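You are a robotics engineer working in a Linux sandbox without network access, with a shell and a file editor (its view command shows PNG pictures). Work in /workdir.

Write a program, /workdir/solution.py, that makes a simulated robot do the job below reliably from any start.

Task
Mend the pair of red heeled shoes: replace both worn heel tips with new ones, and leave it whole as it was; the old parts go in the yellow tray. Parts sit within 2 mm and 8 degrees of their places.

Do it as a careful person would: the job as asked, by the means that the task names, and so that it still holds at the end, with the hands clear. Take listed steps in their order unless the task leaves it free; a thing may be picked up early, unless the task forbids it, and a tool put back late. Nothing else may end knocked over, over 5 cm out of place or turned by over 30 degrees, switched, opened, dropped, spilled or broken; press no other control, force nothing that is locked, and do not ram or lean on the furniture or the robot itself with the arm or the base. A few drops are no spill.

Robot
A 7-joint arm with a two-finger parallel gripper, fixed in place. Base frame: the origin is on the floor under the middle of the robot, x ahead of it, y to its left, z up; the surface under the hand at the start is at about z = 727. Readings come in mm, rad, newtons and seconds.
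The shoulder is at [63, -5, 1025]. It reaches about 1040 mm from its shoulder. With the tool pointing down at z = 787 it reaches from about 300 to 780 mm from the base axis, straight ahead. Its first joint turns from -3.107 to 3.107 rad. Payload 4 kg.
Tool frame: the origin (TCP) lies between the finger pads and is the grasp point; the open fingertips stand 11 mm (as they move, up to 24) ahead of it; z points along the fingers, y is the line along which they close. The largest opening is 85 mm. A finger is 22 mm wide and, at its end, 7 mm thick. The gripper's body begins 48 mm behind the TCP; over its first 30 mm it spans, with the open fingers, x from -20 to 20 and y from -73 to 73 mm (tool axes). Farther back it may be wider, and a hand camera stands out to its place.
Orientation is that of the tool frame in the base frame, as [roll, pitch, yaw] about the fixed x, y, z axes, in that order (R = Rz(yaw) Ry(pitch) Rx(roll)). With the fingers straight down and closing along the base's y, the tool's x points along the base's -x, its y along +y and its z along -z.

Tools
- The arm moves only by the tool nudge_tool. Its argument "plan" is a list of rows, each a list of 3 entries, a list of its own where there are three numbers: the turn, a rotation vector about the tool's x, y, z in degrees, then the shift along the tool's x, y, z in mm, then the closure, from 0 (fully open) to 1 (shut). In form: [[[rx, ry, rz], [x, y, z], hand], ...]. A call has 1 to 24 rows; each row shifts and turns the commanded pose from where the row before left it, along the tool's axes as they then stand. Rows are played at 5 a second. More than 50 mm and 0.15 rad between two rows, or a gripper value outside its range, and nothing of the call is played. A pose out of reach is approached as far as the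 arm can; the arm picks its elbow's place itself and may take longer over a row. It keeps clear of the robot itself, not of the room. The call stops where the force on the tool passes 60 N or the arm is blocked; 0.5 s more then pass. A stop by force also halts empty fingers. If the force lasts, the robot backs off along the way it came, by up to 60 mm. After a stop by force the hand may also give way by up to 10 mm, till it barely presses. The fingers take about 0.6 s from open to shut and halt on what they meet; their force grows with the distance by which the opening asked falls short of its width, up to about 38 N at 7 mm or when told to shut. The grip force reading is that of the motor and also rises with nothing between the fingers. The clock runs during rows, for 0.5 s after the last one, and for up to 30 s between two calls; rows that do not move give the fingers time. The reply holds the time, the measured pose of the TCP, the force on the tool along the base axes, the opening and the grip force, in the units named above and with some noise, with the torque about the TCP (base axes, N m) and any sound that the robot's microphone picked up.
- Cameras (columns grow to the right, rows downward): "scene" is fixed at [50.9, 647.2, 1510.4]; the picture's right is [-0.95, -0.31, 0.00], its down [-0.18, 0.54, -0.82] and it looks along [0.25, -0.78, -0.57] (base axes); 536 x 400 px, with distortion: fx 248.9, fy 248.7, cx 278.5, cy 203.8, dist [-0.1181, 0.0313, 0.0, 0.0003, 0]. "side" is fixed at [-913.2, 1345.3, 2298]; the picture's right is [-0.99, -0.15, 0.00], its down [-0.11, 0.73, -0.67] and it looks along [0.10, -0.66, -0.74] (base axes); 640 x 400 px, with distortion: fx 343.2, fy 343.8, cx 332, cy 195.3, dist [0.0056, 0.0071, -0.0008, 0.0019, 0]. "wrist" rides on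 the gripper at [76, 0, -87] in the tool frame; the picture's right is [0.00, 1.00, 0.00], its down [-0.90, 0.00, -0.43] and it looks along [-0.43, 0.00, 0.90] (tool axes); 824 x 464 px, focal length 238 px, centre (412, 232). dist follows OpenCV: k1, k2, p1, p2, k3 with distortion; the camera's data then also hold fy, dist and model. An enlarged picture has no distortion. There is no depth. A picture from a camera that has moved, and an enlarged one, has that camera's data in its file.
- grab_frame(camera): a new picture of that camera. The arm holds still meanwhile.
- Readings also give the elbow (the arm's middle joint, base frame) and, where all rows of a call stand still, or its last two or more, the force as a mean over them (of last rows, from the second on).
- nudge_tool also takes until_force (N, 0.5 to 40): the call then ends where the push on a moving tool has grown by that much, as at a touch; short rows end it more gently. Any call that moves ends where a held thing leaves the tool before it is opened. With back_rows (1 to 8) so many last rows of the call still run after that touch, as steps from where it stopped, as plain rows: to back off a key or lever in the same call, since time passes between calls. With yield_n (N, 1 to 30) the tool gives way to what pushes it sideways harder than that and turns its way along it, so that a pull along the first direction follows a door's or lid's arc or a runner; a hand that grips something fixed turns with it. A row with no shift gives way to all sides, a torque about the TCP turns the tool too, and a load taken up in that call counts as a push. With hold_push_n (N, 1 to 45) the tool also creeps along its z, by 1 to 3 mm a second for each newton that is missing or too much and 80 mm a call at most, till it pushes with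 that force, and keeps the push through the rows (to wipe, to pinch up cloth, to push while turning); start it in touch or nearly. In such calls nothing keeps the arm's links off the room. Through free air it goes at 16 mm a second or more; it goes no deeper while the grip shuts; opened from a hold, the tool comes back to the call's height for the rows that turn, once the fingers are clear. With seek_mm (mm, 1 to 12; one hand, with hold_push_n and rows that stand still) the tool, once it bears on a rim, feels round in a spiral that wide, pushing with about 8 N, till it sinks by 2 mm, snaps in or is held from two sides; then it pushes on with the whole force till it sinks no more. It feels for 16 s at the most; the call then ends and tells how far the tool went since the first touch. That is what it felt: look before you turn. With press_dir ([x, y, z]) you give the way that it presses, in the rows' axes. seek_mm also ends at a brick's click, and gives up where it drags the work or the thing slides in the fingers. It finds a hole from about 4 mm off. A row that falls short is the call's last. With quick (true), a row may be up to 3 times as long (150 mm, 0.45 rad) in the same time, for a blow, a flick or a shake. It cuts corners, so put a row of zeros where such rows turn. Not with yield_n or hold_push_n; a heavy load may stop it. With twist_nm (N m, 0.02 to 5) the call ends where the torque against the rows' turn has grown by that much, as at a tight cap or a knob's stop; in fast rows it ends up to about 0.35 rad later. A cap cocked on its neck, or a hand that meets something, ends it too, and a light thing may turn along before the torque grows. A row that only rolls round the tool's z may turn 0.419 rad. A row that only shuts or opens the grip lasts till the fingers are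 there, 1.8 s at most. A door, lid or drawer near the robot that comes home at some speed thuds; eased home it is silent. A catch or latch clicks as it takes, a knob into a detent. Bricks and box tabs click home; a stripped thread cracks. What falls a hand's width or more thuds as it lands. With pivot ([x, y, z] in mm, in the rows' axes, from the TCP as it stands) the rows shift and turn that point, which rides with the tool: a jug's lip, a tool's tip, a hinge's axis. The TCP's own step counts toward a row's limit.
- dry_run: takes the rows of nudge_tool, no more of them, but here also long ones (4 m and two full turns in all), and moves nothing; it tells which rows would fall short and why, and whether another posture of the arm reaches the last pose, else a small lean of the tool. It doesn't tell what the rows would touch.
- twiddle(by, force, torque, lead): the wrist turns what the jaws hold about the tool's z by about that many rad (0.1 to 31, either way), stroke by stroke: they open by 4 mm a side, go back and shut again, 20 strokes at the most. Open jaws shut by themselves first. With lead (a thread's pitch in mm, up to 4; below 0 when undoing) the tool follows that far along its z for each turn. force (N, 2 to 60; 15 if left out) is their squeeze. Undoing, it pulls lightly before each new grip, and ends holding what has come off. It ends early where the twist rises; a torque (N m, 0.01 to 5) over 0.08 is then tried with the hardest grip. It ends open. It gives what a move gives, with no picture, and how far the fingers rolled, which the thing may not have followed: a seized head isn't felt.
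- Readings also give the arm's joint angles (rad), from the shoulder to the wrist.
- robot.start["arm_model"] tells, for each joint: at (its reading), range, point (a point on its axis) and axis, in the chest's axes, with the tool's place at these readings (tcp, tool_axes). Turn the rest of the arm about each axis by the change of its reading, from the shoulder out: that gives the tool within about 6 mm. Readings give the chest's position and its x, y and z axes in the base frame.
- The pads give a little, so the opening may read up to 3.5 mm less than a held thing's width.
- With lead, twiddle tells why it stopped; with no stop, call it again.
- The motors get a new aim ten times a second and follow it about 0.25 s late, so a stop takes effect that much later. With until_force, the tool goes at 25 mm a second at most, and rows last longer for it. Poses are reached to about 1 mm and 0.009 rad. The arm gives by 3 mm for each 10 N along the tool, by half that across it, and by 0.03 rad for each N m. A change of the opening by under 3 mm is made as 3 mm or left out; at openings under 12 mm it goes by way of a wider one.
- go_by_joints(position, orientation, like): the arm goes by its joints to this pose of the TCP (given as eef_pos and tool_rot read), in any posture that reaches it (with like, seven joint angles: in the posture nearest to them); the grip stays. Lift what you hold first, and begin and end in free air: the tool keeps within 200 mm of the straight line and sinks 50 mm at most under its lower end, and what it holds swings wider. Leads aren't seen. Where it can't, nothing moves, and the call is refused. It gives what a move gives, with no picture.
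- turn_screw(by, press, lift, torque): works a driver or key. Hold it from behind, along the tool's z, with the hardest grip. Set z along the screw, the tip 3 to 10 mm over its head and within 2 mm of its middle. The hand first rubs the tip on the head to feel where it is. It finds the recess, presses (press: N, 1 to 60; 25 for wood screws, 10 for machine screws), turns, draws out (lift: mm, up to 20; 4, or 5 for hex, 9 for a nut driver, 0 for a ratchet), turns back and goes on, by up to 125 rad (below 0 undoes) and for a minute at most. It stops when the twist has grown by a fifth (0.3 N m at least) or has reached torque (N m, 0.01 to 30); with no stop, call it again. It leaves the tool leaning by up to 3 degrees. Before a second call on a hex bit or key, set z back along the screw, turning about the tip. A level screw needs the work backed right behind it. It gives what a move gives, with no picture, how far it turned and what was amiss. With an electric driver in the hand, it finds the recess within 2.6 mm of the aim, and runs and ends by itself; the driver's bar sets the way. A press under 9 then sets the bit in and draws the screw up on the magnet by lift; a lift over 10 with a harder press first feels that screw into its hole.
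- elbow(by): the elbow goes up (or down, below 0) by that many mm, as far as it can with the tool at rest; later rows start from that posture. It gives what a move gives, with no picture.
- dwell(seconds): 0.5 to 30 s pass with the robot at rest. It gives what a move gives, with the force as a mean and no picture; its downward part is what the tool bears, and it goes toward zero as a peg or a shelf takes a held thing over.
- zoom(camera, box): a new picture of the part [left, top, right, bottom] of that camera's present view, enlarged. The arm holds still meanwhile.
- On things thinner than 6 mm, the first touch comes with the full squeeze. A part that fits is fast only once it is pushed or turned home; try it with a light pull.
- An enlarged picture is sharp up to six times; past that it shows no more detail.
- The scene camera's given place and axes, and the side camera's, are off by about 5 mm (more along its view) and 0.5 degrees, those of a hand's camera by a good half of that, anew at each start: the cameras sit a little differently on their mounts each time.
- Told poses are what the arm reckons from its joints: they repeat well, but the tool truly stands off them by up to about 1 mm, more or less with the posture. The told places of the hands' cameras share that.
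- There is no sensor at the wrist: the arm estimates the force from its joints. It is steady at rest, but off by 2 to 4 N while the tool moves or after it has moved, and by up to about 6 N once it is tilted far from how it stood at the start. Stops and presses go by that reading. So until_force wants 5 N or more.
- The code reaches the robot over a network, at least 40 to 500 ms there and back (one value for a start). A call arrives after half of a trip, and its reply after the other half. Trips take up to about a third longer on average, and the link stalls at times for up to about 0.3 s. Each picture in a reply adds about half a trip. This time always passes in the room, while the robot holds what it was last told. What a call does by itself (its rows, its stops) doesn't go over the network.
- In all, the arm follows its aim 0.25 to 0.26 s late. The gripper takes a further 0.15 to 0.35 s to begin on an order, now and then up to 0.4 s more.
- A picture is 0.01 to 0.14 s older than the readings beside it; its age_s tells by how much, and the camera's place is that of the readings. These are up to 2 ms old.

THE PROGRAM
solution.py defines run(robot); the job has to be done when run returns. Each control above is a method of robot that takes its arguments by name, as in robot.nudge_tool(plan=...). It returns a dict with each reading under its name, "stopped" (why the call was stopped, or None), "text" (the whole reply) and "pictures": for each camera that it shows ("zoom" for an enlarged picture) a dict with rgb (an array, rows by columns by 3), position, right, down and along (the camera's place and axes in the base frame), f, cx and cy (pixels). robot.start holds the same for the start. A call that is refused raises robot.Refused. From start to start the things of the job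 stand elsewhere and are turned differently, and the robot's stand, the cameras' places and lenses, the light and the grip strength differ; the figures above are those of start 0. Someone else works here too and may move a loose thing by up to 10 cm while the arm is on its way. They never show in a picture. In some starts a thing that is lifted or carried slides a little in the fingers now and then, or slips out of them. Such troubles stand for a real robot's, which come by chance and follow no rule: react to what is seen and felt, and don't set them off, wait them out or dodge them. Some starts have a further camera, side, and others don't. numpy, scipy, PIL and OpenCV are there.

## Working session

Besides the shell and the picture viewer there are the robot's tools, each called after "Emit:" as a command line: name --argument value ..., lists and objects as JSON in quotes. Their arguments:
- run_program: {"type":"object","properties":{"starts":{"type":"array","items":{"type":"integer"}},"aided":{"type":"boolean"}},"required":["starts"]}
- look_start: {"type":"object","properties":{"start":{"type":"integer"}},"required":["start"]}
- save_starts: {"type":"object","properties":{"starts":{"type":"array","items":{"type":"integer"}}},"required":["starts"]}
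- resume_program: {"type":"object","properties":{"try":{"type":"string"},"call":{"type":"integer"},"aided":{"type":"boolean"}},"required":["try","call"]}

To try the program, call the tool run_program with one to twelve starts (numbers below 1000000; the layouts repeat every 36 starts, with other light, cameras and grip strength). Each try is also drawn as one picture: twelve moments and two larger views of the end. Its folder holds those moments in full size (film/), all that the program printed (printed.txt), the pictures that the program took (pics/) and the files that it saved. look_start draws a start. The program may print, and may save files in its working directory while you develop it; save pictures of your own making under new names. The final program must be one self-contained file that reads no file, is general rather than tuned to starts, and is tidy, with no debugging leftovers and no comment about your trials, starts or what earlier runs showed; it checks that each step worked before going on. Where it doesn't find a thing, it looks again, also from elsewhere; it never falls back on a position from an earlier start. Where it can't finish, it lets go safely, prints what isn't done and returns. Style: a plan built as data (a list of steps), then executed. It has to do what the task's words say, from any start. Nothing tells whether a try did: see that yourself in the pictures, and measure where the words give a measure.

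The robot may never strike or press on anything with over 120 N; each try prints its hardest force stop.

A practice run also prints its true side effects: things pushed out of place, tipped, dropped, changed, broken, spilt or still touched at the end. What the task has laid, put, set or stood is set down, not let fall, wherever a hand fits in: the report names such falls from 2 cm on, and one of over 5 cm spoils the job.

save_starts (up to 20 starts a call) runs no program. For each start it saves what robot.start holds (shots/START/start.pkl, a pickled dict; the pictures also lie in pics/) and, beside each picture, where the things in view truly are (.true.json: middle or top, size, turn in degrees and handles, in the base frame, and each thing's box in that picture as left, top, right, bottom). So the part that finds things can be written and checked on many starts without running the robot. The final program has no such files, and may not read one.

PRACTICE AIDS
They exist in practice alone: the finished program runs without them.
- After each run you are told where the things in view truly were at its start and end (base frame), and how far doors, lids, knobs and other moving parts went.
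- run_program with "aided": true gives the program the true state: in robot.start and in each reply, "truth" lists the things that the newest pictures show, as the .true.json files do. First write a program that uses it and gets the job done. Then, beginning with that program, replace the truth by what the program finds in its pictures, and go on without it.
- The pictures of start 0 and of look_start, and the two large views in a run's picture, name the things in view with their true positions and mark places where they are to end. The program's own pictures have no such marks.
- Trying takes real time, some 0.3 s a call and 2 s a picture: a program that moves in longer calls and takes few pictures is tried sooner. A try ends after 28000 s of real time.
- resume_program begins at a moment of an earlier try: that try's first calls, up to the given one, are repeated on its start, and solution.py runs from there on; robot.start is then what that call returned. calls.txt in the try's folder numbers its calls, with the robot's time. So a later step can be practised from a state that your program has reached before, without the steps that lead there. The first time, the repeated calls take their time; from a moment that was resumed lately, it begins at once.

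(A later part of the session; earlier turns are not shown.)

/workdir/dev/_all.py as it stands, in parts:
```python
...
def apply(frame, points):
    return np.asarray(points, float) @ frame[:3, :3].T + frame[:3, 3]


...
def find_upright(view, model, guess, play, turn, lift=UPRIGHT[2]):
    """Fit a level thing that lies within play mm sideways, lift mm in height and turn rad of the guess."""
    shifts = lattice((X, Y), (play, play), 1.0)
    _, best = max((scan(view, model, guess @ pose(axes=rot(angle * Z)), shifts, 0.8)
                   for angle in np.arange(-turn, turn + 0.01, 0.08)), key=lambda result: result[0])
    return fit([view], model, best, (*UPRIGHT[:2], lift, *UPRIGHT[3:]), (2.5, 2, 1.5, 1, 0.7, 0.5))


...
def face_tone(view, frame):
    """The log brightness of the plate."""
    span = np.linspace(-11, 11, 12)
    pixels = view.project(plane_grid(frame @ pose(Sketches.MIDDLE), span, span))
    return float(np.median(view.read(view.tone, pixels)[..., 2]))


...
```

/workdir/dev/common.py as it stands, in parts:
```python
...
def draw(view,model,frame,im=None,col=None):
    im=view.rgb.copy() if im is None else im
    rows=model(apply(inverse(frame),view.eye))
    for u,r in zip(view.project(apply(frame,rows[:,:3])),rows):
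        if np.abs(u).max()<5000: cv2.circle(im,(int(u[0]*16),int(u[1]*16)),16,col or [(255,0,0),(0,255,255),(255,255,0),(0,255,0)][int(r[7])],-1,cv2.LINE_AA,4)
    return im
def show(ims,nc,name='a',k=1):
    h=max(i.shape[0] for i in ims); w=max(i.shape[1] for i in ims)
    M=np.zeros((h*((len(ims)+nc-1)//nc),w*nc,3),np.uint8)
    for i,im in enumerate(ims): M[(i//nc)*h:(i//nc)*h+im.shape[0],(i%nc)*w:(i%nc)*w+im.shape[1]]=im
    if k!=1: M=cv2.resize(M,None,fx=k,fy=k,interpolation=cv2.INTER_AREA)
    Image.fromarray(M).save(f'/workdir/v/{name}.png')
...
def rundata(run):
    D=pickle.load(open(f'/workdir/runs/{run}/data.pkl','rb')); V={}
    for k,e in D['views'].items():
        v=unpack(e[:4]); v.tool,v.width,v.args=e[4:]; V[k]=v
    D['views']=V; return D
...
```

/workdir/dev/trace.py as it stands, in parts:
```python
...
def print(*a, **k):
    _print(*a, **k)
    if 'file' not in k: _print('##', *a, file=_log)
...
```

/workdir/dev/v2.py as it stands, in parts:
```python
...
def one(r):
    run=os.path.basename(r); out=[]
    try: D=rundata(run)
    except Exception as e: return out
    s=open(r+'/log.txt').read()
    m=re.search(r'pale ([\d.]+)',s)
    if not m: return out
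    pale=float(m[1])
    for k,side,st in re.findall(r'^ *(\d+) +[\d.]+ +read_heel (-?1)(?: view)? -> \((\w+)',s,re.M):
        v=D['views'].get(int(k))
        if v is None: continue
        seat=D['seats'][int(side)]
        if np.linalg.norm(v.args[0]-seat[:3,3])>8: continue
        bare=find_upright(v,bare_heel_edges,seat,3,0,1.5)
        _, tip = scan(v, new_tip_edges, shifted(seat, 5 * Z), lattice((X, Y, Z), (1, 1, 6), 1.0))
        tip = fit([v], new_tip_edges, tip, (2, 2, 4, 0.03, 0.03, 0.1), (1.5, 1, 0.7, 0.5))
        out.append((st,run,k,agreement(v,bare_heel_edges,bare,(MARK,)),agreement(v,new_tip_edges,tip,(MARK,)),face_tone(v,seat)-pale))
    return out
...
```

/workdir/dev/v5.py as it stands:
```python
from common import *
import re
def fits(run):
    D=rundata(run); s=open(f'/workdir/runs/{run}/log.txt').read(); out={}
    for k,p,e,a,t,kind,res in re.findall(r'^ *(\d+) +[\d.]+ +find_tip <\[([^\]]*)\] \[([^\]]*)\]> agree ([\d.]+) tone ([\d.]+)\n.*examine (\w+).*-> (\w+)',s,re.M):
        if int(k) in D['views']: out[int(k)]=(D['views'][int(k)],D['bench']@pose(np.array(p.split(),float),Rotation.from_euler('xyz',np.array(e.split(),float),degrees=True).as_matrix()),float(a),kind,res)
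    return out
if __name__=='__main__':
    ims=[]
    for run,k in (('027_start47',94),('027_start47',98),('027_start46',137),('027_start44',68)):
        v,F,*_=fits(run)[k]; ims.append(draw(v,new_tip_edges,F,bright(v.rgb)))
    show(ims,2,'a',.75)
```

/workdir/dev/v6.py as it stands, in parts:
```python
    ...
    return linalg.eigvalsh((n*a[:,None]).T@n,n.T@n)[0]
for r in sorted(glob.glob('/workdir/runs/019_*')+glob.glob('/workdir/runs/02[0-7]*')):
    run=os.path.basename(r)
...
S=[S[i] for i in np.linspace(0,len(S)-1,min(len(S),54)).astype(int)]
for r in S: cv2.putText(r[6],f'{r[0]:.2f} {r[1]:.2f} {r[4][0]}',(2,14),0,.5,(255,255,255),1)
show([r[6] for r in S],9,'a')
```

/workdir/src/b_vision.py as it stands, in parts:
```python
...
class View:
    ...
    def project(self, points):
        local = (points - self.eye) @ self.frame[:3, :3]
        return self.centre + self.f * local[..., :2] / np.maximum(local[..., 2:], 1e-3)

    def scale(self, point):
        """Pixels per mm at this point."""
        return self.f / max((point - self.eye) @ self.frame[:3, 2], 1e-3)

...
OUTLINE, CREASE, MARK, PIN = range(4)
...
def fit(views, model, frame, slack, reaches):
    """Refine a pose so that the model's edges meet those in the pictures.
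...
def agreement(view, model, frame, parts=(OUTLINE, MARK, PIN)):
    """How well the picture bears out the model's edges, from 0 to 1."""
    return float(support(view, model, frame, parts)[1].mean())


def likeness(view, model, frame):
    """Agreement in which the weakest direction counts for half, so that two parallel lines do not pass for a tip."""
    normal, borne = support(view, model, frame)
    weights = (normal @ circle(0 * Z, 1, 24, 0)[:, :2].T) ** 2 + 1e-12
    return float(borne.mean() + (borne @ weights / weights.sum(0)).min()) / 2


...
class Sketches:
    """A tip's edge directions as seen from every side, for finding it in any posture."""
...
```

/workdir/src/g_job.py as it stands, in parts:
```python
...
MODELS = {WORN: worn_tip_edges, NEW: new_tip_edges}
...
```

Emit:
run_program --starts '[48,49,50,51,52,53,54,55,56,57,58,59]'

```text
start 48: the program ran to its end; ended at 168 s after 115 calls; force stops 0; side effects: none; picture: runs/035_start48/film.png
truly, at the start (base frame, mm): black heel tip middle [549.0, 24.0, 748.0], turned -140.0 degrees; black heel tip middle [531.0, 111.0, 749.0], turned 100.0 degrees; worn heel tip middle [609.0, -19.0, 879.0], turned 0.0 degrees; worn heel tip middle [609.0, 85.0, 879.0], turned 0.0 degrees; scrap top [633.0, -167.0, 743.0], turned -90.0 degrees; blue centre cleat middle [551.0, 349.0, 758.0], turned -90.0 degrees; short orange stud middle [551.0, 395.0, 759.0], turned -90.0 degrees; short orange stud middle [550.0, 441.0, 759.0], turned -90.0 degrees
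truly, at the end (base frame, mm): black heel tip middle [610.0, -19.0, 879.0], turned 0.0 degrees; black heel tip middle [609.0, 85.0, 879.0], turned 0.0 degrees; worn heel tip middle [659.0, -167.0, 753.0], turned 0.0 degrees; worn heel tip middle [601.0, -167.0, 753.0], turned 0.0 degrees; scrap top [633.0, -167.0, 743.0], turned -90.0 degrees; yellow tray middle [633.0, -167.0, 753.0], turned -90.0 degrees; blue centre cleat middle [551.0, 349.0, 758.0], turned -90.0 degrees; short orange stud middle [551.0, 395.0, 759.0], turned -90.0 degrees
Both heels have new tips, and the worn ones are in the yellow tray.

start 49: the program ran to its end; ended at 202 s after 116 calls; force stops 0; side effects: none; picture: runs/035_start49/film.png
truly, at the start (base frame, mm): black heel tip middle [588.0, -279.0, 746.0], turned -156.0 degrees; black heel tip middle [606.0, -130.0, 746.0], turned -83.0 degrees; worn heel tip middle [350.0, -356.0, 876.0], turned -40.0 degrees; worn heel tip middle [417.0, -277.0, 876.0], turned -40.0 degrees; scrap top [272.0, -484.0, 740.0], turned -130.0 degrees; blue centre cleat middle [545.0, -39.0, 754.0], turned -130.0 degrees; short orange stud middle [575.0, -3.0, 756.0], turned -130.0 degrees; short orange stud middle [605.0, 32.0, 756.0], turned -130.0 degrees
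truly, at the end (base frame, mm): black heel tip middle [350.0, -357.0, 876.0], turned -40.0 degrees; black heel tip middle [417.0, -277.0, 876.0], turned -40.0 degrees; worn heel tip middle [290.0, -499.0, 750.0], turned -40.0 degrees; worn heel tip middle [244.0, -460.0, 750.0], turned -41.0 degrees; scrap top [272.0, -484.0, 740.0], turned -130.0 degrees; yellow tray middle [272.0, -484.0, 750.0], turned -130.0 degrees; blue centre cleat middle [545.0, -39.0, 754.0], turned -130.0 degrees; short orange stud middle [575.0, -3.0, 756.0], turned -130.0 degrees
Both heels have new tips, and the worn ones are in the yellow tray.

start 50: the program ran to its end; ended at 236 s after 155 calls; force stops 0; side effects: none; picture: runs/035_start50/film.png
truly, at the start (base frame, mm): black heel tip middle [598.0, 368.0, 745.0], turned -75.0 degrees; black heel tip middle [546.0, 51.0, 745.0], turned 39.0 degrees; worn heel tip middle [615.0, 72.0, 874.0], turned 3.0 degrees; worn heel tip middle [609.0, 176.0, 874.0], turned 3.0 degrees; scrap top [646.0, -75.0, 738.0], turned -87.0 degrees
truly, at the end (base frame, mm): black heel tip middle [610.0, 176.0, 874.0], turned 3.0 degrees; black heel tip middle [616.0, 72.0, 874.0], turned 3.0 degrees; worn heel tip middle [673.0, -74.0, 749.0], turned 3.0 degrees; worn heel tip middle [614.0, -76.0, 749.0], turned 3.0 degrees; scrap top [646.0, -75.0, 738.0], turned -87.0 degrees; yellow tray middle [646.0, -75.0, 748.0], turned -87.0 degrees; blue centre cleat middle [539.0, 437.0, 753.0], turned -87.0 degrees; short orange stud middle [536.0, 483.0, 754.0], turned -87.0 degrees
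Trying again: a new tip slipped out of the fingers.
Both heels have new tips, and the worn ones are in the yellow tray.

start 51: the program ran to its end; ended at 200 s after 123 calls; force stops 0; side effects: none; picture: runs/035_start51/film.png
truly, at the start (base frame, mm): black heel tip middle [487.0, 156.0, 735.0], turned 114.0 degrees; black heel tip middle [604.0, 320.0, 736.0], turned -90.0 degrees; worn heel tip middle [574.0, 58.0, 864.0], turned 2.0 degrees; worn heel tip middle [571.0, 162.0, 864.0], turned 2.0 degrees; scrap top [602.0, -89.0, 728.0], turned -88.0 degrees; yellow tray middle [602.0, -89.0, 738.0], turned -88.0 degrees
truly, at the end (base frame, mm): black heel tip middle [575.0, 58.0, 864.0], turned 2.0 degrees; black heel tip middle [571.0, 162.0, 865.0], turned 2.0 degrees; worn heel tip middle [629.0, -89.0, 739.0], turned 2.0 degrees; worn heel tip middle [570.0, -90.0, 739.0], turned 2.0 degrees; scrap top [602.0, -89.0, 728.0], turned -88.0 degrees; yellow tray middle [602.0, -89.0, 738.0], turned -88.0 degrees; blue centre cleat middle [505.0, 425.0, 743.0], turned -88.0 degrees; short orange stud middle [504.0, 471.0, 744.0], turned -88.0 degrees
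Both heels have new tips, and the worn ones are in the yellow tray.

start 52: the program ran to its end; ended at 193 s after 118 calls; force stops 0; side effects: none; picture: runs/035_start52/film.png
truly, at the start (base frame, mm): black heel tip middle [695.0, 135.0, 744.0], turned 53.0 degrees; black heel tip middle [596.0, 228.0, 744.0], turned -168.0 degrees; worn heel tip middle [539.0, -69.0, 873.0], turned -6.0 degrees; worn heel tip middle [550.0, 35.0, 873.0], turned -6.0 degrees; scrap top [545.0, -218.0, 737.0], turned -96.0 degrees; yellow tray middle [545.0, -218.0, 747.0], turned -96.0 degrees
truly, at the end (base frame, mm): black heel tip middle [540.0, -69.0, 873.0], turned -6.0 degrees; black heel tip middle [551.0, 35.0, 873.0], turned -6.0 degrees; worn heel tip middle [574.0, -220.0, 748.0], turned -6.0 degrees; worn heel tip middle [515.0, -214.0, 748.0], turned -6.0 degrees; scrap top [545.0, -218.0, 737.0], turned -96.0 degrees; yellow tray middle [545.0, -218.0, 747.0], turned -96.0 degrees; blue centre cleat middle [524.0, 304.0, 752.0], turned -96.0 degrees; short orange stud middle [528.0, 350.0, 753.0], turned -96.0 degrees
Both heels have new tips, and the worn ones are in the yellow tray.

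start 53: the program ran to its end; ended at 310 s after 164 calls; force stops 0; side effects: none; picture: runs/035_start53/film.png
truly, at the start (base frame, mm): black heel tip middle [471.0, 276.0, 746.0], turned -8.0 degrees; black heel tip middle [437.0, 508.0, 747.0], turned -10.0 degrees; worn heel tip middle [616.0, 309.0, 876.0], turned 83.0 degrees; worn heel tip middle [513.0, 322.0, 876.0], turned 83.0 degrees; scrap top [765.0, 314.0, 740.0], turned -7.0 degrees; blue centre cleat middle [243.0, 298.0, 755.0], turned -7.0 degrees; short orange stud middle [197.0, 304.0, 756.0], turned -7.0 degrees
truly, at the end (base frame, mm): black heel tip middle [513.0, 322.0, 876.0], turned 83.0 degrees; black heel tip middle [616.0, 310.0, 876.0], turned 83.0 degrees; worn heel tip middle [774.0, 335.0, 750.0], turned 172.0 degrees; worn heel tip middle [767.0, 277.0, 750.0], turned 171.0 degrees; scrap top [766.0, 314.0, 740.0], turned -7.0 degrees; yellow tray middle [766.0, 314.0, 750.0], turned -7.0 degrees; blue centre cleat middle [243.0, 298.0, 755.0], turned -7.0 degrees; short orange stud middle [197.0, 304.0, 756.0], turned -7.0 degrees
Trying again: the tip is no longer where it lay.
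Both heels have new tips, and the worn ones are in the yellow tray.

start 54: the program ran to its end; ended at 238 s after 139 calls; force stops 0; side effects: none; picture: runs/035_start54/film.png
truly, at the start (base frame, mm): black heel tip middle [588.0, 143.0, 735.0], turned 162.0 degrees; black heel tip middle [561.0, -88.0, 735.0], turned -130.0 degrees; worn heel tip middle [632.0, -109.0, 864.0], turned -7.0 degrees; worn heel tip middle [644.0, -6.0, 864.0], turned -7.0 degrees; scrap top [637.0, -258.0, 729.0], turned -97.0 degrees; blue centre cleat middle [619.0, 264.0, 743.0], turned -97.0 degrees
truly, at the end (base frame, mm): black heel tip middle [644.0, -6.0, 864.0], turned -7.0 degrees; black heel tip middle [632.0, -109.0, 865.0], turned -7.0 degrees; worn heel tip middle [665.0, -261.0, 739.0], turned -7.0 degrees; worn heel tip middle [604.0, -253.0, 739.0], turned -7.0 degrees; scrap top [637.0, -258.0, 729.0], turned -97.0 degrees; yellow tray middle [637.0, -258.0, 739.0], turned -97.0 degrees; blue centre cleat middle [619.0, 264.0, 743.0], turned -97.0 degrees; short orange stud middle [624.0, 310.0, 745.0], turned -97.0 degrees
Trying again: the new tip has shifted in the fingers.
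Both heels have new tips, and the worn ones are in the yellow tray.

start 55: the program ran to its end; ended at 158 s after 112 calls; force stops 0; side effects: none; picture: runs/035_start55/film.png
truly, at the start (base frame, mm): black heel tip middle [575.0, 340.0, 734.0], turned -144.0 degrees; black heel tip middle [504.0, 311.0, 734.0], turned -83.0 degrees; worn heel tip middle [558.0, 13.0, 864.0], turned 2.0 degrees; worn heel tip middle [554.0, 117.0, 864.0], turned 2.0 degrees; scrap top [586.0, -134.0, 728.0], turned -88.0 degrees
truly, at the end (base frame, mm): black heel tip middle [554.0, 117.0, 864.0], turned 2.0 degrees; black heel tip middle [558.0, 13.0, 864.0], turned 2.0 degrees; worn heel tip middle [614.0, -132.0, 738.0], turned 2.0 degrees; worn heel tip middle [557.0, -135.0, 738.0], turned 3.0 degrees; scrap top [586.0, -134.0, 728.0], turned -88.0 degrees; yellow tray middle [586.0, -134.0, 738.0], turned -88.0 degrees; blue centre cleat middle [488.0, 380.0, 742.0], turned -88.0 degrees; short orange stud middle [486.0, 426.0, 744.0], turned -88.0 degrees
Both heels have new tips, and the worn ones are in the yellow tray.

start 56: the program ran to its end; ended at 181 s after 117 calls; force stops 0; side effects: none; picture: runs/035_start56/film.png
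truly, at the start (base frame, mm): black heel tip middle [547.0, 173.0, 745.0], turned 172.0 degrees; black heel tip middle [529.0, 3.0, 745.0], turned 75.0 degrees; worn heel tip middle [602.0, 0.0, 875.0], turned 2.0 degrees; worn heel tip middle [598.0, 104.0, 875.0], turned 2.0 degrees; scrap top [629.0, -147.0, 739.0], turned -88.0 degrees
truly, at the end (base frame, mm): black heel tip middle [598.0, 104.0, 875.0], turned 2.0 degrees; black heel tip middle [602.0, 0.0, 875.0], turned 2.0 degrees; worn heel tip middle [656.0, -146.0, 749.0], turned 2.0 degrees; worn heel tip middle [597.0, -149.0, 749.0], turned 2.0 degrees; scrap top [629.0, -147.0, 739.0], turned -88.0 degrees; yellow tray middle [629.0, -147.0, 749.0], turned -88.0 degrees; blue centre cleat middle [533.0, 366.0, 753.0], turned -88.0 degrees; short orange stud middle [531.0, 412.0, 755.0], turned -88.0 degrees
Both heels have new tips, and the worn ones are in the yellow tray.

start 57: the program ran to its end; ended at 242 s after 133 calls; force stops 0; side effects: none; picture: runs/035_start57/film.png
truly, at the start (base frame, mm): black heel tip middle [693.0, 211.0, 735.0], turned -28.0 degrees; black heel tip middle [659.0, 82.0, 734.0], turned 72.0 degrees; worn heel tip middle [627.0, -97.0, 864.0], turned -4.0 degrees; worn heel tip middle [633.0, 7.0, 864.0], turned -4.0 degrees; scrap top [639.0, -246.0, 728.0], turned -94.0 degrees; blue centre cleat middle [595.0, 275.0, 743.0], turned -94.0 degrees
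truly, at the end (base frame, mm): black heel tip middle [627.0, -97.0, 864.0], turned -4.0 degrees; black heel tip middle [634.0, 7.0, 864.0], turned -4.0 degrees; worn heel tip middle [667.0, -248.0, 739.0], turned -3.0 degrees; worn heel tip middle [607.0, -243.0, 739.0], turned -4.0 degrees; scrap top [639.0, -246.0, 728.0], turned -94.0 degrees; yellow tray middle [639.0, -246.0, 738.0], turned -94.0 degrees; blue centre cleat middle [595.0, 275.0, 743.0], turned -94.0 degrees; short orange stud middle [598.0, 321.0, 744.0], turned -94.0 degrees
Both heels have new tips, and the worn ones are in the yellow tray.

start 58: the program ran to its end; ended at 237 s after 157 calls; force stops 0; side effects: none; picture: runs/035_start58/film.png
truly, at the start (base frame, mm): black heel tip middle [580.0, 353.0, 736.0], turned -143.0 degrees; black heel tip middle [494.0, 116.0, 735.0], turned 112.0 degrees; worn heel tip middle [606.0, 92.0, 866.0], turned 49.0 degrees; worn heel tip middle [528.0, 161.0, 866.0], turned 49.0 degrees; scrap top [732.0, 11.0, 730.0], turned -41.0 degrees; blue centre cleat middle [293.0, 295.0, 744.0], turned -41.0 degrees; short orange stud middle [258.0, 325.0, 746.0], turned -41.0 degrees; short orange stud middle [224.0, 356.0, 746.0], turned -41.0 degrees; short orange stud middle [189.0, 386.0, 746.0], turned -41.0 degrees
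truly, at the end (base frame, mm): black heel tip middle [606.0, 93.0, 866.0], turned 49.0 degrees; black heel tip middle [528.0, 161.0, 866.0], turned 49.0 degrees; worn heel tip middle [744.0, 32.0, 739.0], turned 49.0 degrees; worn heel tip middle [709.0, -15.0, 740.0], turned 49.0 degrees; scrap top [732.0, 11.0, 730.0], turned -41.0 degrees; yellow tray middle [732.0, 11.0, 740.0], turned -41.0 degrees; blue centre cleat middle [293.0, 295.0, 744.0], turned -41.0 degrees; short orange stud middle [258.0, 325.0, 746.0], turned -41.0 degrees
Trying again: the tip is no longer where it lay.
Both heels have new tips, and the worn ones are in the yellow tray.

start 59: the program ran to its end; ended at 220 s after 132 calls; force stops 0; side effects: none; picture: runs/035_start59/film.png
truly, at the start (base frame, mm): black heel tip middle [326.0, 380.0, 748.0], turned -3.0 degrees; black heel tip middle [239.0, 419.0, 751.0], turned 134.0 degrees; worn heel tip middle [409.0, 222.0, 879.0], turned 44.0 degrees; worn heel tip middle [337.0, 297.0, 879.0], turned 44.0 degrees; scrap top [528.0, 131.0, 743.0], turned -46.0 degrees; yellow tray middle [528.0, 131.0, 753.0], turned -46.0 degrees
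truly, at the end (base frame, mm): black heel tip middle [409.0, 223.0, 879.0], turned 44.0 degrees; black heel tip middle [337.0, 298.0, 879.0], turned 44.0 degrees; worn heel tip middle [544.0, 147.0, 753.0], turned 44.0 degrees; worn heel tip middle [503.0, 107.0, 753.0], turned 44.0 degrees; scrap top [528.0, 131.0, 743.0], turned -46.0 degrees; yellow tray middle [528.0, 131.0, 753.0], turned -46.0 degrees; blue centre cleat middle [113.0, 450.0, 757.0], turned -46.0 degrees; short orange stud middle [81.0, 483.0, 759.0], turned -46.0 degrees
Both heels have new tips, and the worn ones are in the yellow tray.
```

```bash
cd /workdir && ./sm 035; for s in 50 54; do ./lg 035_start$s fit_new | grep -B13 -A5 "Trying" | sed 's/stopped in.*measured one//' | cut -c1-140; done
```

```text
48 snap 2 thud 0 press 0 lay 0 stretch 0 elbow 0 short 0 maxF 20.1 z ['149.7', '149.5'] misfit 0.01 held []
49 snap 2 thud 0 press 0 lay 0 stretch 0 elbow 1 short 0 maxF 14.1 z ['150.2', '150.5'] misfit 0.01 held []
50 snap 2 thud 0 press 0 lay 1 stretch 0 elbow 0 short 0 maxF 21.2 z ['150.2', '150.7'] misfit 0.01 held [('4.93', '0.39', '0.92')]
51 snap 2 thud 0 press 1 lay 0 stretch 0 elbow 0 short 0 maxF 21.4 z ['149.3', '149.4'] misfit 0.02 held []
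52 snap 2 thud 0 press 0 lay 0 stretch 1 elbow 2 short 1 maxF 18.9 z ['149.7', '150.1'] misfit 0.02 held []
53 snap 2 thud 0 press 1 lay 1 stretch 0 elbow 0 short 0 maxF 31.2 z ['150.3', '150.2'] misfit 0.03 held []
54 snap 2 thud 0 press 0 lay 1 stretch 0 elbow 0 short 0 maxF 18.0 z ['149.6', '150.1'] misfit 0.02 held []
55 snap 2 thud 0 press 0 lay 0 stretch 0 elbow 0 short 0 maxF 17.8 z ['150.3', '150.6'] misfit 0.01 held []
56 snap 2 thud 0 press 0 lay 0 stretch 0 elbow 0 short 0 maxF 21.6 z ['150.6', '150.1'] misfit 0.02 held []
57 snap 2 thud 0 press 0 lay 1 stretch 0 elbow 0 short 0 maxF 19.0 z ['150.3', '149.4'] misfit 0.01 held [('4.04', '0.02', '0.87')]
58 snap 2 thud 0 press 0 lay 1 stretch 0 elbow 0 short 0 maxF 27.2 z ['150.3', '150.1'] misfit 0.02 held []
59 snap 2 thud 0 press 0 lay 1 stretch 0 elbow 0 short 0 maxF 18.0 z ['149.4', '149.9'] misfit 0.02 held [('5.14', '0.02', '0.63'), ('2.26', '0.20', '0.46')]
 60 73.1 fit_new_tip 1
 60 73.1 search new
 63 77.7 find_tip <[ -1.5 245.4 19.7] [ 0. 0. -79.]> agree 0.96 tone 4.32
 65 79.6 find_tip <[ -1.7 245.3 20.3] [ 0. 0. -79.]> agree 0.96 tone 4.32
 66 79.6 grasp_for 0.00 46.00 <[ -1.1 242.3 36.2] [-180. 0. -79.]> [ 3. 0. 15.9] lean 0 yaw 0 0.0s
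 66 79.6 approach <[ -1.1 242.3 36.2] [-180. 0. -79.]>
 69 85.4 find_tip <[ -1.1 245.5 20.3] [ 0. 0. -78.]> agree 0.95 tone 3.90
 72 90.2 held [-3. 0.2 15.7] [-0.1 0. 0. ] w 32.3
 74 92.0 find_held moved (0.29, 0.00) agree 0.89
 74 92.0 held [-3. -0.1 15.6] [0. 0.1 0.1] w 32.3
 74 92.0 insert 1
 75 93.8 !  [] F [-1.7 -0.8 -1.6] w 0.0 <[ -0.3 242.4 139.1] [-180. 0
## Trying again: a new tip slipped out of the fingers.
 75 93.8 fit_new_tip 1
 75 93.8 search new
 79 98.6 find_tip <[ 8. 199.5 10. ] [-180. 43. 93.]> agree 0.84 tone 3.92
 81 100.5 find_tip <[ 8.2 199.5 11. ] [-179. 43. 93.]> agree 0.85 tone 3.94
 82 100.5 grasp_for 15.60 46.00 <[ 8.6 199.7 35.7] [-179. -24. 92.]> [-16.5 0. -17.8] lean 112 yaw 180 10.4s
 64 95.1 approach <[-80.7 195.1 35.6] [180. 10. 168.]>
 67 104.6 find_tip <[-72.4 192.9 21.2] [ 0. 0. 168.]> agree 0.93 tone 4.41
 70 110.1 held [-4.4 -0.7 17.2] [-0. -9.9 0.1] w 32.4
 72 112.2 find_held moved (1.65, 0.10) agree 0.83
 72 112.2 held [-2.8 -0.3 17.1] [ 0.2 -15.8 -0.1] w 32.4
 72 112.2 insert 1
 76 122.8 read_heel 1 -> (bare, <[ -0.3 52.2 149.7] [ 0. 0. -0.]>)
 77 122.8 find_held moved (3.01, 0.10) agree 0.81
 77 122.8 held [-2.4 0.7 19.8] [ -0. -21.5 -0.2] w 32.4
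 77 122.8 lay_aside <[ -0.3 52.2 149.7] [ 0. 0. -0.]>
 77 122.8 place_on_bench 1.64 44.40 <[-54.5 239.6 39.1] [-180. 22. -23.]> 0.3s
 79 129.7 find_held moved (1.31, 0.02) agree 0.77
 79 129.7 held [-1.9 -0.4 19.3] [ -0.4 -22.1 0.4] w 32.4
## Trying again: the new tip has shifted in the fingers.
 83 138.3 fit_new_tip 1
 83 138.3 search new
 86 140.3 find_tip <[-65.1 245.3 20.3] [ -0. 0. -23.]> agree 0.96 tone 4.52
 88 142.8 find_tip <[-65.2 245.1 20.3] [ -0. 0. -23.]> agree 0.97 tone 4.45
 89 142.8 grasp_for 0.00 46.00 <[-62.4 244. 36.2] [180. 0. -23.]> [ 3. 0. 15.9] lean 0 yaw 0 0.0s
```

Emit:
run_program --starts '[60,61,62,63,64,65,66,67,68,69,70,71]'

```text
start 60: the program ran to its end; ended at 170 s after 113 calls; force stops 0; side effects: none; picture: runs/036_start60/film.png
truly, at the start (base frame, mm): black heel tip middle [471.0, 459.0, 745.0], turned -158.0 degrees; black heel tip middle [537.0, 518.0, 745.0], turned 96.0 degrees; worn heel tip middle [547.0, 167.0, 875.0], turned 7.0 degrees; worn heel tip middle [535.0, 271.0, 875.0], turned 7.0 degrees; scrap top [587.0, 23.0, 739.0], turned -83.0 degrees; yellow tray middle [587.0, 23.0, 749.0], turned -83.0 degrees
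truly, at the end (base frame, mm): black heel tip middle [535.0, 271.0, 875.0], turned 7.0 degrees; black heel tip middle [548.0, 167.0, 875.0], turned 7.0 degrees; worn heel tip middle [615.0, 25.0, 749.0], turned 7.0 degrees; worn heel tip middle [554.0, 18.0, 749.0], turned 7.0 degrees; scrap top [587.0, 23.0, 739.0], turned -83.0 degrees; yellow tray middle [587.0, 23.0, 749.0], turned -83.0 degrees; blue centre cleat middle [449.0, 527.0, 754.0], turned -83.0 degrees; short orange stud middle [443.0, 573.0, 755.0], turned -83.0 degrees
Both heels have new tips, and the worn ones are in the yellow tray.

start 61: the program ran to its end; ended at 226 s after 137 calls; force stops 0; side effects: none; picture: runs/036_start61/film.png
truly, at the start (base frame, mm): black heel tip middle [512.0, -113.0, 750.0], turned -159.0 degrees; black heel tip middle [532.0, 48.0, 749.0], turned -33.0 degrees; worn heel tip middle [577.0, -106.0, 880.0], turned -5.0 degrees; worn heel tip middle [586.0, -2.0, 880.0], turned -5.0 degrees; scrap top [587.0, -255.0, 744.0], turned -95.0 degrees; yellow tray middle [587.0, -255.0, 754.0], turned -95.0 degrees
truly, at the end (base frame, mm): black heel tip middle [578.0, -106.0, 880.0], turned -5.0 degrees; black heel tip middle [586.0, -2.0, 880.0], turned -5.0 degrees; worn heel tip middle [615.0, -257.0, 754.0], turned -5.0 degrees; worn heel tip middle [563.0, -246.0, 753.0], turned -6.0 degrees; scrap top [587.0, -255.0, 744.0], turned -95.0 degrees; yellow tray middle [587.0, -255.0, 754.0], turned -95.0 degrees; blue centre cleat middle [553.0, 267.0, 758.0], turned -95.0 degrees; short orange stud middle [557.0, 312.0, 760.0], turned -95.0 degrees
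Both heels have new tips, and the worn ones are in the yellow tray.

start 62: the program ran to its end; ended at 239 s after 141 calls; force stops 0; side effects: none; picture: runs/036_start62/film.png
truly, at the start (base frame, mm): black heel tip middle [166.0, 517.0, 743.0], turned 138.0 degrees; black heel tip middle [63.0, 497.0, 743.0], turned -104.0 degrees; worn heel tip middle [354.0, 410.0, 872.0], turned 95.0 degrees; worn heel tip middle [250.0, 400.0, 872.0], turned 95.0 degrees; scrap top [499.0, 446.0, 736.0], turned 5.0 degrees; short orange stud middle [-54.0, 317.0, 752.0], turned 5.0 degrees; blue centre cleat middle [-8.0, 321.0, 751.0], turned 5.0 degrees; short orange stud middle [-100.0, 312.0, 752.0], turned 5.0 degrees; short orange stud middle [-146.0, 308.0, 752.0], turned 5.0 degrees; short orange stud middle [-192.0, 304.0, 752.0], turned 5.0 degrees
truly, at the end (base frame, mm): black heel tip middle [354.0, 410.0, 872.0], turned 95.0 degrees; black heel tip middle [250.0, 401.0, 872.0], turned 95.0 degrees; worn heel tip middle [497.0, 474.0, 747.0], turned 95.0 degrees; worn heel tip middle [503.0, 414.0, 747.0], turned 95.0 degrees; scrap top [499.0, 446.0, 736.0], turned 5.0 degrees; yellow tray middle [499.0, 446.0, 746.0], turned 5.0 degrees; blue centre cleat middle [-8.0, 321.0, 751.0], turned 5.0 degrees; short orange stud middle [-54.0, 317.0, 752.0], turned 5.0 degrees
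Trying again: the worn tip did not come off in the fingers.
Both heels have new tips, and the worn ones are in the yellow tray.

start 63: the program ran to its end; ended at 209 s after 116 calls; force stops 0; side effects: none; picture: runs/036_start63/film.png
truly, at the start (base frame, mm): black heel tip middle [603.0, 254.0, 746.0], turned 141.0 degrees; black heel tip middle [436.0, -19.0, 746.0], turned -71.0 degrees; worn heel tip middle [501.0, 16.0, 876.0], turned 0.0 degrees; worn heel tip middle [501.0, 120.0, 876.0], turned 0.0 degrees; scrap top [525.0, -132.0, 740.0], turned -90.0 degrees; blue centre cleat middle [443.0, 385.0, 755.0], turned -90.0 degrees; short orange stud middle [443.0, 431.0, 756.0], turned -90.0 degrees; short orange stud middle [443.0, 477.0, 756.0], turned -90.0 degrees; short orange stud middle [443.0, 523.0, 756.0], turned -90.0 degrees; short orange stud middle [442.0, 569.0, 756.0], turned -90.0 degrees
truly, at the end (base frame, mm): black heel tip middle [501.0, 120.0, 876.0], turned 0.0 degrees; black heel tip middle [502.0, 16.0, 876.0], turned 0.0 degrees; worn heel tip middle [555.0, -132.0, 750.0], turned 0.0 degrees; worn heel tip middle [494.0, -132.0, 750.0], turned 0.0 degrees; scrap top [525.0, -132.0, 740.0], turned -90.0 degrees; yellow tray middle [525.0, -132.0, 750.0], turned -90.0 degrees; blue centre cleat middle [443.0, 385.0, 755.0], turned -90.0 degrees; short orange stud middle [443.0, 431.0, 756.0], turned -90.0 degrees
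Both heels have new tips, and the worn ones are in the yellow tray.

start 64: the program ran to its end; ended at 215 s after 134 calls; force stops 0; side effects: none; picture: runs/036_start64/film.png
truly, at the start (base frame, mm): black heel tip middle [351.0, 321.0, 733.0], turned -14.0 degrees; black heel tip middle [356.0, 536.0, 733.0], turned 50.0 degrees; worn heel tip middle [530.0, 376.0, 863.0], turned 85.0 degrees; worn heel tip middle [426.0, 384.0, 863.0], turned 85.0 degrees; scrap top [679.0, 386.0, 727.0], turned -5.0 degrees
truly, at the end (base frame, mm): black heel tip middle [530.0, 376.0, 863.0], turned 86.0 degrees; black heel tip middle [426.0, 384.0, 863.0], turned 86.0 degrees; worn heel tip middle [685.0, 410.0, 736.0], turned 174.0 degrees; worn heel tip middle [672.0, 357.0, 736.0], turned 86.0 degrees; scrap top [679.0, 386.0, 727.0], turned -5.0 degrees; yellow tray middle [679.0, 386.0, 737.0], turned -5.0 degrees; blue centre cleat middle [157.0, 349.0, 741.0], turned -5.0 degrees; short orange stud middle [111.0, 353.0, 743.0], turned -5.0 degrees
Both heels have new tips, and the worn ones are in the yellow tray.

start 65: the program ran to its end; ended at 228 s after 118 calls; force stops 0; side effects: none; picture: runs/036_start65/film.png
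truly, at the start (base frame, mm): black heel tip middle [713.0, 320.0, 739.0], turned -123.0 degrees; black heel tip middle [649.0, 280.0, 739.0], turned -145.0 degrees; worn heel tip middle [595.0, -22.0, 868.0], turned 3.0 degrees; worn heel tip middle [590.0, 81.0, 868.0], turned 3.0 degrees; scrap top [625.0, -169.0, 732.0], turned -87.0 degrees; blue centre cleat middle [521.0, 343.0, 747.0], turned -87.0 degrees; short orange stud middle [519.0, 389.0, 748.0], turned -87.0 degrees; short orange stud middle [516.0, 435.0, 748.0], turned -87.0 degrees; short orange stud middle [514.0, 481.0, 748.0], turned -87.0 degrees; short orange stud middle [512.0, 527.0, 748.0], turned -87.0 degrees
truly, at the end (base frame, mm): black heel tip middle [595.0, -22.0, 868.0], turned 3.0 degrees; black heel tip middle [590.0, 81.0, 868.0], turned 3.0 degrees; worn heel tip middle [654.0, -169.0, 743.0], turned 3.0 degrees; worn heel tip middle [593.0, -171.0, 743.0], turned 3.0 degrees; scrap top [625.0, -169.0, 732.0], turned -87.0 degrees; yellow tray middle [625.0, -169.0, 742.0], turned -87.0 degrees; blue centre cleat middle [521.0, 343.0, 747.0], turned -87.0 degrees; short orange stud middle [519.0, 389.0, 748.0], turned -87.0 degrees
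Both heels have new tips, and the worn ones are in the yellow tray.

start 66: the program ran to its end; ended at 220 s after 119 calls; force stops 0; side effects: none; picture: runs/036_start66/film.png
truly, at the start (base frame, mm): black heel tip middle [360.0, 503.0, 740.0], turned -45.0 degrees; black heel tip middle [523.0, 277.0, 741.0], turned 107.0 degrees; worn heel tip middle [522.0, 347.0, 871.0], turned 84.0 degrees; worn heel tip middle [418.0, 358.0, 871.0], turned 84.0 degrees; scrap top [671.0, 353.0, 735.0], turned -6.0 degrees
truly, at the end (base frame, mm): black heel tip middle [418.0, 358.0, 870.0], turned 84.0 degrees; black heel tip middle [522.0, 347.0, 871.0], turned 84.0 degrees; worn heel tip middle [678.0, 380.0, 745.0], turned 174.0 degrees; worn heel tip middle [663.0, 326.0, 744.0], turned 84.0 degrees; scrap top [671.0, 353.0, 735.0], turned -6.0 degrees; yellow tray middle [671.0, 353.0, 745.0], turned -6.0 degrees; blue centre cleat middle [149.0, 331.0, 749.0], turned -6.0 degrees; short orange stud middle [103.0, 336.0, 751.0], turned -6.0 degrees
Both heels have new tips, and the worn ones are in the yellow tray.

start 67: the program ran to its end; ended at 1372 s after 1210 calls; force stops 0; side effects: fb cleat was pushed out of place; picture: runs/036_start67/film.png
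truly, at the start (base frame, mm): black heel tip middle [266.0, 463.0, 747.0], turned 178.0 degrees; black heel tip middle [314.0, 600.0, 748.0], turned -85.0 degrees; worn heel tip middle [403.0, 345.0, 877.0], turned 47.0 degrees; worn heel tip middle [328.0, 416.0, 877.0], turned 47.0 degrees; scrap top [526.0, 259.0, 741.0], turned -43.0 degrees; yellow tray middle [526.0, 259.0, 751.0], turned -43.0 degrees
truly, at the end (base frame, mm): black heel tip middle [404.0, 345.0, 877.0], turned 47.0 degrees; black heel tip middle [314.0, 600.0, 748.0], turned -85.0 degrees; worn heel tip middle [502.0, 234.0, 752.0], turned 47.0 degrees; worn heel tip middle [328.0, 416.0, 877.0], turned 47.0 degrees; scrap top [526.0, 259.0, 741.0], turned -43.0 degrees; blue centre cleat middle [540.0, 287.0, 751.0], turned -43.0 degrees; yellow tray middle [526.0, 259.0, 751.0], turned -43.0 degrees; short orange stud middle [63.0, 589.0, 757.0], turned -43.0 degrees
Trying again: the tip is no longer where it lay.
Trying again: the tip is no longer where it lay.
Trying again: the tip is no longer where it lay.
Trying again: the tip is no longer where it lay.
Trying again: the tip is no longer where it lay.
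Trying again: the tip is no longer where it lay.
Trying again: the tip is no longer where it lay.
Trying again: the tip is no longer where it lay.
Trying again: the tip is no longer where it lay.
Trying again: the tip is no longer where it lay.
Trying again: the tip is no longer where it lay.
Trying again: the tip is no longer where it lay.
Trying again: the tip is no longer where it lay.
Trying again: the tip is no longer where it lay.
Trying again: a worn tip slipped out of the fingers.
Trying again: the tip is no longer where it lay.
Trying again: a new tip slipped out of the fingers.
Trying again: the heel is not bare.
Not done: move the left worn tip to the tray (the tip is no longer where it lay).
Not done: move the right worn tip to the tray (the tip is no longer where it lay).
Not done: fit a new tip on the left heel (the worn tip is still on the heel).

start 68: the program ran to its end; ended at 206 s after 119 calls; force stops 0; side effects: none; picture: runs/036_start68/film.png
truly, at the start (base frame, mm): black heel tip middle [294.0, 649.0, 745.0], turned 65.0 degrees; black heel tip middle [420.0, 286.0, 744.0], turned -174.0 degrees; worn heel tip middle [448.0, 341.0, 875.0], turned 51.0 degrees; worn heel tip middle [367.0, 406.0, 875.0], turned 51.0 degrees; scrap top [578.0, 266.0, 739.0], turned -39.0 degrees; blue centre cleat middle [125.0, 528.0, 753.0], turned -39.0 degrees; short orange stud middle [89.0, 557.0, 755.0], turned -39.0 degrees
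truly, at the end (base frame, mm): black heel tip middle [367.0, 406.0, 875.0], turned 51.0 degrees; black heel tip middle [448.0, 341.0, 875.0], turned 51.0 degrees; worn heel tip middle [592.0, 285.0, 749.0], turned 51.0 degrees; worn heel tip middle [555.0, 239.0, 749.0], turned 51.0 degrees; scrap top [578.0, 266.0, 739.0], turned -39.0 degrees; yellow tray middle [578.0, 266.0, 749.0], turned -39.0 degrees; blue centre cleat middle [125.0, 528.0, 753.0], turned -39.0 degrees; short orange stud middle [89.0, 557.0, 755.0], turned -39.0 degrees
Both heels have new tips, and the worn ones are in the yellow tray.

start 69: the program ran to its end; ended at 175 s after 116 calls; force stops 0; side effects: none; picture: runs/036_start69/film.png
truly, at the start (base frame, mm): black heel tip middle [679.0, 343.0, 734.0], turned -153.0 degrees; black heel tip middle [509.0, 266.0, 734.0], turned -140.0 degrees; worn heel tip middle [605.0, 36.0, 864.0], turned 1.0 degrees; worn heel tip middle [603.0, 140.0, 864.0], turned 1.0 degrees; scrap top [630.0, -112.0, 728.0], turned -89.0 degrees; yellow tray middle [630.0, -112.0, 738.0], turned -89.0 degrees
truly, at the end (base frame, mm): black heel tip middle [603.0, 140.0, 864.0], turned 1.0 degrees; black heel tip middle [605.0, 36.0, 864.0], turned 1.0 degrees; worn heel tip middle [659.0, -113.0, 738.0], turned 1.0 degrees; worn heel tip middle [599.0, -112.0, 738.0], turned 1.0 degrees; scrap top [630.0, -112.0, 728.0], turned -89.0 degrees; yellow tray middle [630.0, -112.0, 738.0], turned -89.0 degrees; blue centre cleat middle [543.0, 404.0, 742.0], turned -89.0 degrees; short orange stud middle [542.0, 450.0, 744.0], turned -89.0 degrees
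Both heels have new tips, and the worn ones are in the yellow tray.

start 70: the program ran to its end; ended at 163 s after 111 calls; force stops 0; side effects: none; picture: runs/036_start70/film.png
truly, at the start (base frame, mm): black heel tip middle [625.0, 386.0, 732.0], turned -61.0 degrees; black heel tip middle [543.0, 176.0, 732.0], turned -138.0 degrees; worn heel tip middle [622.0, 46.0, 862.0], turned 4.0 degrees; worn heel tip middle [615.0, 150.0, 862.0], turned 4.0 degrees; scrap top [656.0, -100.0, 726.0], turned -86.0 degrees; yellow tray middle [656.0, -100.0, 736.0], turned -86.0 degrees
truly, at the end (base frame, mm): black heel tip middle [623.0, 46.0, 862.0], turned 4.0 degrees; black heel tip middle [615.0, 150.0, 862.0], turned 4.0 degrees; worn heel tip middle [682.0, -99.0, 736.0], turned 4.0 degrees; worn heel tip middle [623.0, -103.0, 736.0], turned 5.0 degrees; scrap top [656.0, -100.0, 726.0], turned -86.0 degrees; yellow tray middle [656.0, -100.0, 736.0], turned -86.0 degrees; blue centre cleat middle [540.0, 410.0, 740.0], turned -86.0 degrees; short orange stud middle [536.0, 456.0, 742.0], turned -86.0 degrees
Both heels have new tips, and the worn ones are in the yellow tray.

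start 71: the program ran to its end; ended at 282 s after 159 calls; force stops 0; side effects: none; picture: runs/036_start71/film.png
truly, at the start (base frame, mm): black heel tip middle [579.0, 106.0, 732.0], turned -22.0 degrees; black heel tip middle [681.0, 393.0, 733.0], turned 121.0 degrees; worn heel tip middle [637.0, 118.0, 863.0], turned 4.0 degrees; worn heel tip middle [631.0, 222.0, 863.0], turned 4.0 degrees; scrap top [669.0, -28.0, 727.0], turned -86.0 degrees
truly, at the end (base frame, mm): black heel tip middle [638.0, 118.0, 864.0], turned 4.0 degrees; black heel tip middle [631.0, 222.0, 863.0], turned 4.0 degrees; worn heel tip middle [698.0, -26.0, 737.0], turned 4.0 degrees; worn heel tip middle [637.0, -30.0, 737.0], turned 3.0 degrees; scrap top [669.0, -28.0, 727.0], turned -86.0 degrees; yellow tray middle [669.0, -28.0, 737.0], turned -86.0 degrees; blue centre cleat middle [558.0, 483.0, 742.0], turned -86.0 degrees; short orange stud middle [555.0, 529.0, 743.0], turned -86.0 degrees
Both heels have new tips, and the worn ones are in the yellow tray.
```

```bash
cd /workdir && ./sm 036 | cut -c1-220; W=260 ./lg 036_start67 | head -24; cat > dev/v7.py <<'EOF'
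from common import *
D=rundata('036_start67'); ims=[]
ks=sorted(D['views'])
for k,side in zip([k for k in ks if k<=16][-2:],(1,-1)):
    v=D['views'][k]; seat=D['seats'][side]
    bare=find_upright(v,bare_heel_edges,seat,3,0,1.5); print(k,agreement(v,bare_heel_edges,bare,(MARK,)),face_tone(v,seat))
    ims.append(draw(v,bare_heel_edges,bare))
show(ims,2,'a',.75)
EOF
cd dev; python v7.py
```

```text
60 snap 2 thud 0 press 0 lay 0 stretch 0 elbow 0 short 0 maxF 21.3 z ['149.9', '149.9'] misfit 0.01 held [('5.84', '0.10', '0.84')]
61 snap 2 thud 0 press 0 lay 1 stretch 0 elbow 0 short 0 maxF 34.1 z ['149.4', '149.4'] misfit 0.01 held [('10.13', '0.47', '0.67'), ('5.48', '0.03', '0.83')]
62 snap 2 thud 0 press 1 lay 0 stretch 0 elbow 0 short 0 maxF 21.1 z ['149.9', '149.9'] misfit 0.01 held [('5.74', '0.07', '0.89'), ('4.62', '0.10', '0.81')]
63 snap 2 thud 0 press 0 lay 0 stretch 0 elbow 0 short 0 maxF 19.9 z ['149.2', '148.7'] misfit 0.01 held []
64 snap 2 thud 0 press 0 lay 1 stretch 0 elbow 0 short 0 maxF 20.6 z ['149.4', '149.7'] misfit 0.03 held []
65 snap 2 thud 0 press 0 lay 0 stretch 0 elbow 0 short 0 maxF 21.5 z ['148.9', '149.3'] misfit 0.02 held []
66 snap 2 thud 0 press 0 lay 0 stretch 0 elbow 0 short 0 maxF 17.5 z ['149.5', '150.'] misfit 0.02 held [('5.09', '0.04', '0.84')]
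67 snap 1 thud 0 press 0 lay 1 stretch 0 elbow 0 short 0 maxF 32.2 z ['149.8'] misfit 0.03 held [('9.02', '0.60', '0.45'), ('8.97', '0.61', '0.49'), ('9.47', '0.17', '0.64'), ('4.11', '0.05', '0.63')]
68 snap 2 thud 0 press 0 lay 0 stretch 0 elbow 0 short 0 maxF 22.8 z ['150.7', '149.8'] misfit 0.01 held []
69 snap 2 thud 0 press 0 lay 0 stretch 0 elbow 0 short 0 maxF 26.3 z ['149.3', '149.3'] misfit 0.01 held []
70 snap 2 thud 0 press 0 lay 0 stretch 0 elbow 0 short 0 maxF 11.4 z ['150.6', '150.4'] misfit 0.03 held []
71 snap 2 thud 0 press 0 lay 2 stretch 0 elbow 0 short 0 maxF 22.9 z ['149.8', '149.9'] misfit 0.01 held [('6.44', '0.04', '0.64')]
 0 0.0 find_shoes
 15 16.9 read_heel 1 view -> (bare, <[ -1.5 58.1 150.1] [ 0. 0. -4.]>)
 15 16.9 read_heel -1 view -> (worn, <[ 0. -52. 149.8] [0. 0. 0.]>)
 15 16.9 measure_shoes <[ 0.9 0.9 -1.7] [ 0. 0. -1.]> -> True
 15 16.9 bench [365.7 379.6 737.1] 46.7 (<[ 0. 52. 149.8] [0. 0. 0.]>, <[ 0. -52. 149.8] [0. 0. 0.]>) {1: 'bare', -1: 'worn'} pale 4.92884635925293 mount [-0.5 -1.5 3.8]
 15 16.9 remove_worn_tip 1
 17 19.1 tray <[ 22. -200. 0.] [0. 0. 0.]> 1.0 0.44219512
 18 19.1 tray <[ 22. -200. 0.] [0. 0. 0.]> 1.0 0.44072473
 18 19.1 count_in_tray 1 -> 0
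 18 19.1 search worn
 21 23.9 find_tip <[-57. 312.6 13.4] [-105. -63. -88.]> agree 0.57 tone 5.15
 21 23.9 examine worn [-60. 318. 14.] -> None
 22 23.9 find_tip <[ 70.7 176. 15.8] [44. -3. 0.]> agree 0.53 tone 4.86
 22 23.9 examine worn [ 76. 168. 14.] -> None
 23 23.9 find_tip <[-28.5 176.8 6.6] [-155. 2. 90.]> agree 0.53 tone 4.56
 23 23.9 examine worn [-34. 170. 14.] -> None
 26 27.8 find_tip <[-42.5 12.8 12.9] [-97. -71. 96.]> agree 0.58 tone 5.30
 26 27.8 examine worn [-28. 12. 14.] -> None
 27 27.8 find_tip <[-23.1 -32. 17.2] [ 7. -52. 174.]> agree 0.59 tone 5.24
 27 27.8 examine worn [-28. -16. 14.] -> None
 30 31.5 find_tip <[ 70.3 175.2 17.4] [ 14. -40. 81.]> agree 0.55 tone 4.86
 30 31.5 examine worn [ 72. 182. 14.] -> None
 35 38.9 find_tip <[-35. -15.7 24.7] [ 74. -44. -89.]> agree 0.60 tone 5.23
 35 38.9 examine worn [-32. -6. 14.] -> None
14 0.41213656642203517 4.92884635925293
15 0.24782494634981025 4.944694995880127
```

View /workdir/v/a.png

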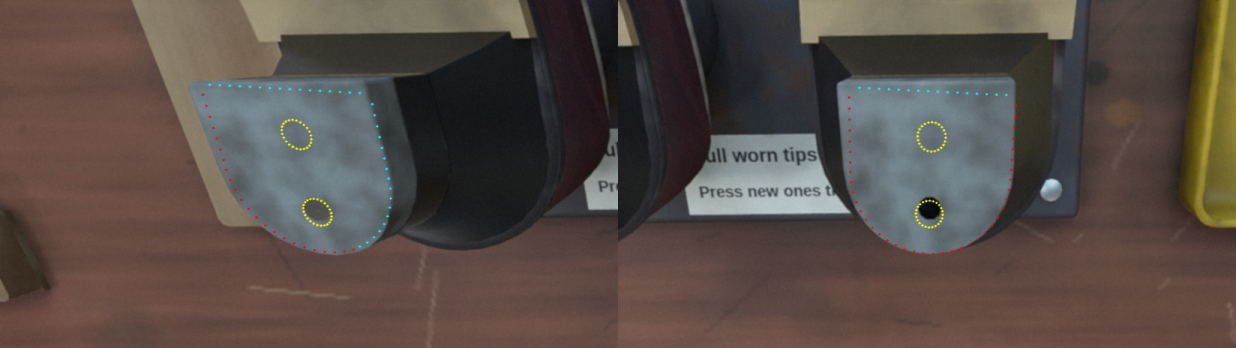

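```bash
cd /workdir/dev && sed -i 's/agreement(v,bare_heel_edges,bare,(MARK,)),agree/support(v,bare_heel_edges,bare,(MARK,))[1].reshape(2,-1).mean(1).min(),agree/; s#glob.glob(./workdir/runs/02\*.)#glob.glob("/workdir/runs/0[23]*")#; s/Pool(8)/Pool(2)/' v2.py && python v2.py && cat > v8.py <<'EOF'
from v5 import *
R=[]
for r in sorted(glob.glob('/workdir/runs/019_*')+glob.glob('/workdir/runs/0[23]*')):
    run=os.path.basename(r)
    try: Fs=fits(run)
    except Exception as e: continue
    for k,(v,F,a,kind,res) in Fs.items():
        if a<.58 or kind!='worn': continue
        F=fit([v],MODELS[kind],F,(1,1,1,.02,.02,.02),(.7,.5))
        w=likeness(v,MODELS[kind],F)
        c=v.project(apply(F,Sketches.MIDDLE)); s=v.scale(F[:3,3])/2.4
        im=cv2.warpAffine(draw(v,MODELS[kind],F,v.rgb.copy()),np.array([[1/s,0,70-c[0]/s],[0,1/s,70-c[1]/s]]),(140,140),flags=cv2.INTER_AREA)
        R.append((w,a,run,k,kind,res,im))
R.sort(key=lambda r:r[0]); print(len(R),np.histogram([r[0] for r in R],np.arange(.5,1.01,.05))[0])
S=[r for r in R if .64<r[0]<.87]; print(len(S))
S=[S[i] for i in np.linspace(0,len(S)-1,min(len(S),27)).astype(int)]
for r in S: cv2.putText(r[6],f'{r[0]:.2f} {r[1]:.2f} {r[4][0]}',(2,14),0,.5,(255,255,255),1)
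show([r[6] for r in S],9,'a')
EOF
python v8.py
```

```text
worn 105
[[ 0.09  0.11  0.14  0.23  0.27  0.3   0.3 ]
 [ 0.08  0.08  0.09  0.11  0.14  0.15  0.21]
 [-1.   -0.09  0.    0.    0.03  0.06  0.08]]
bare 132
[[ 0.23  0.25  0.3   0.34  0.39  0.42  0.47]
 [ 0.05  0.09  0.13  0.19  0.26  0.31  0.36]
 [-1.32 -1.28 -1.18 -0.98 -0.69 -0.49 -0.34]]
new 131
[[ 0.03  0.05  0.06  0.11  0.23  0.25  0.26]
 [ 0.96  0.97  0.98  0.99  1.    1.    1.  ]
 [-0.83 -0.79 -0.74 -0.65 -0.56 -0.51 -0.49]]
[('worn', '017_start17', '83', np.float64(0.3047242771896191), 0.12662083830875245, -0.03136014938354492), ('worn', '027_start36', '101', np.float64(0.2839798254288265), 0.20684425172271592, -0.9985642433166504)]
603 [ 57  32  33  90   1   1   1  36 263  39]
101
```

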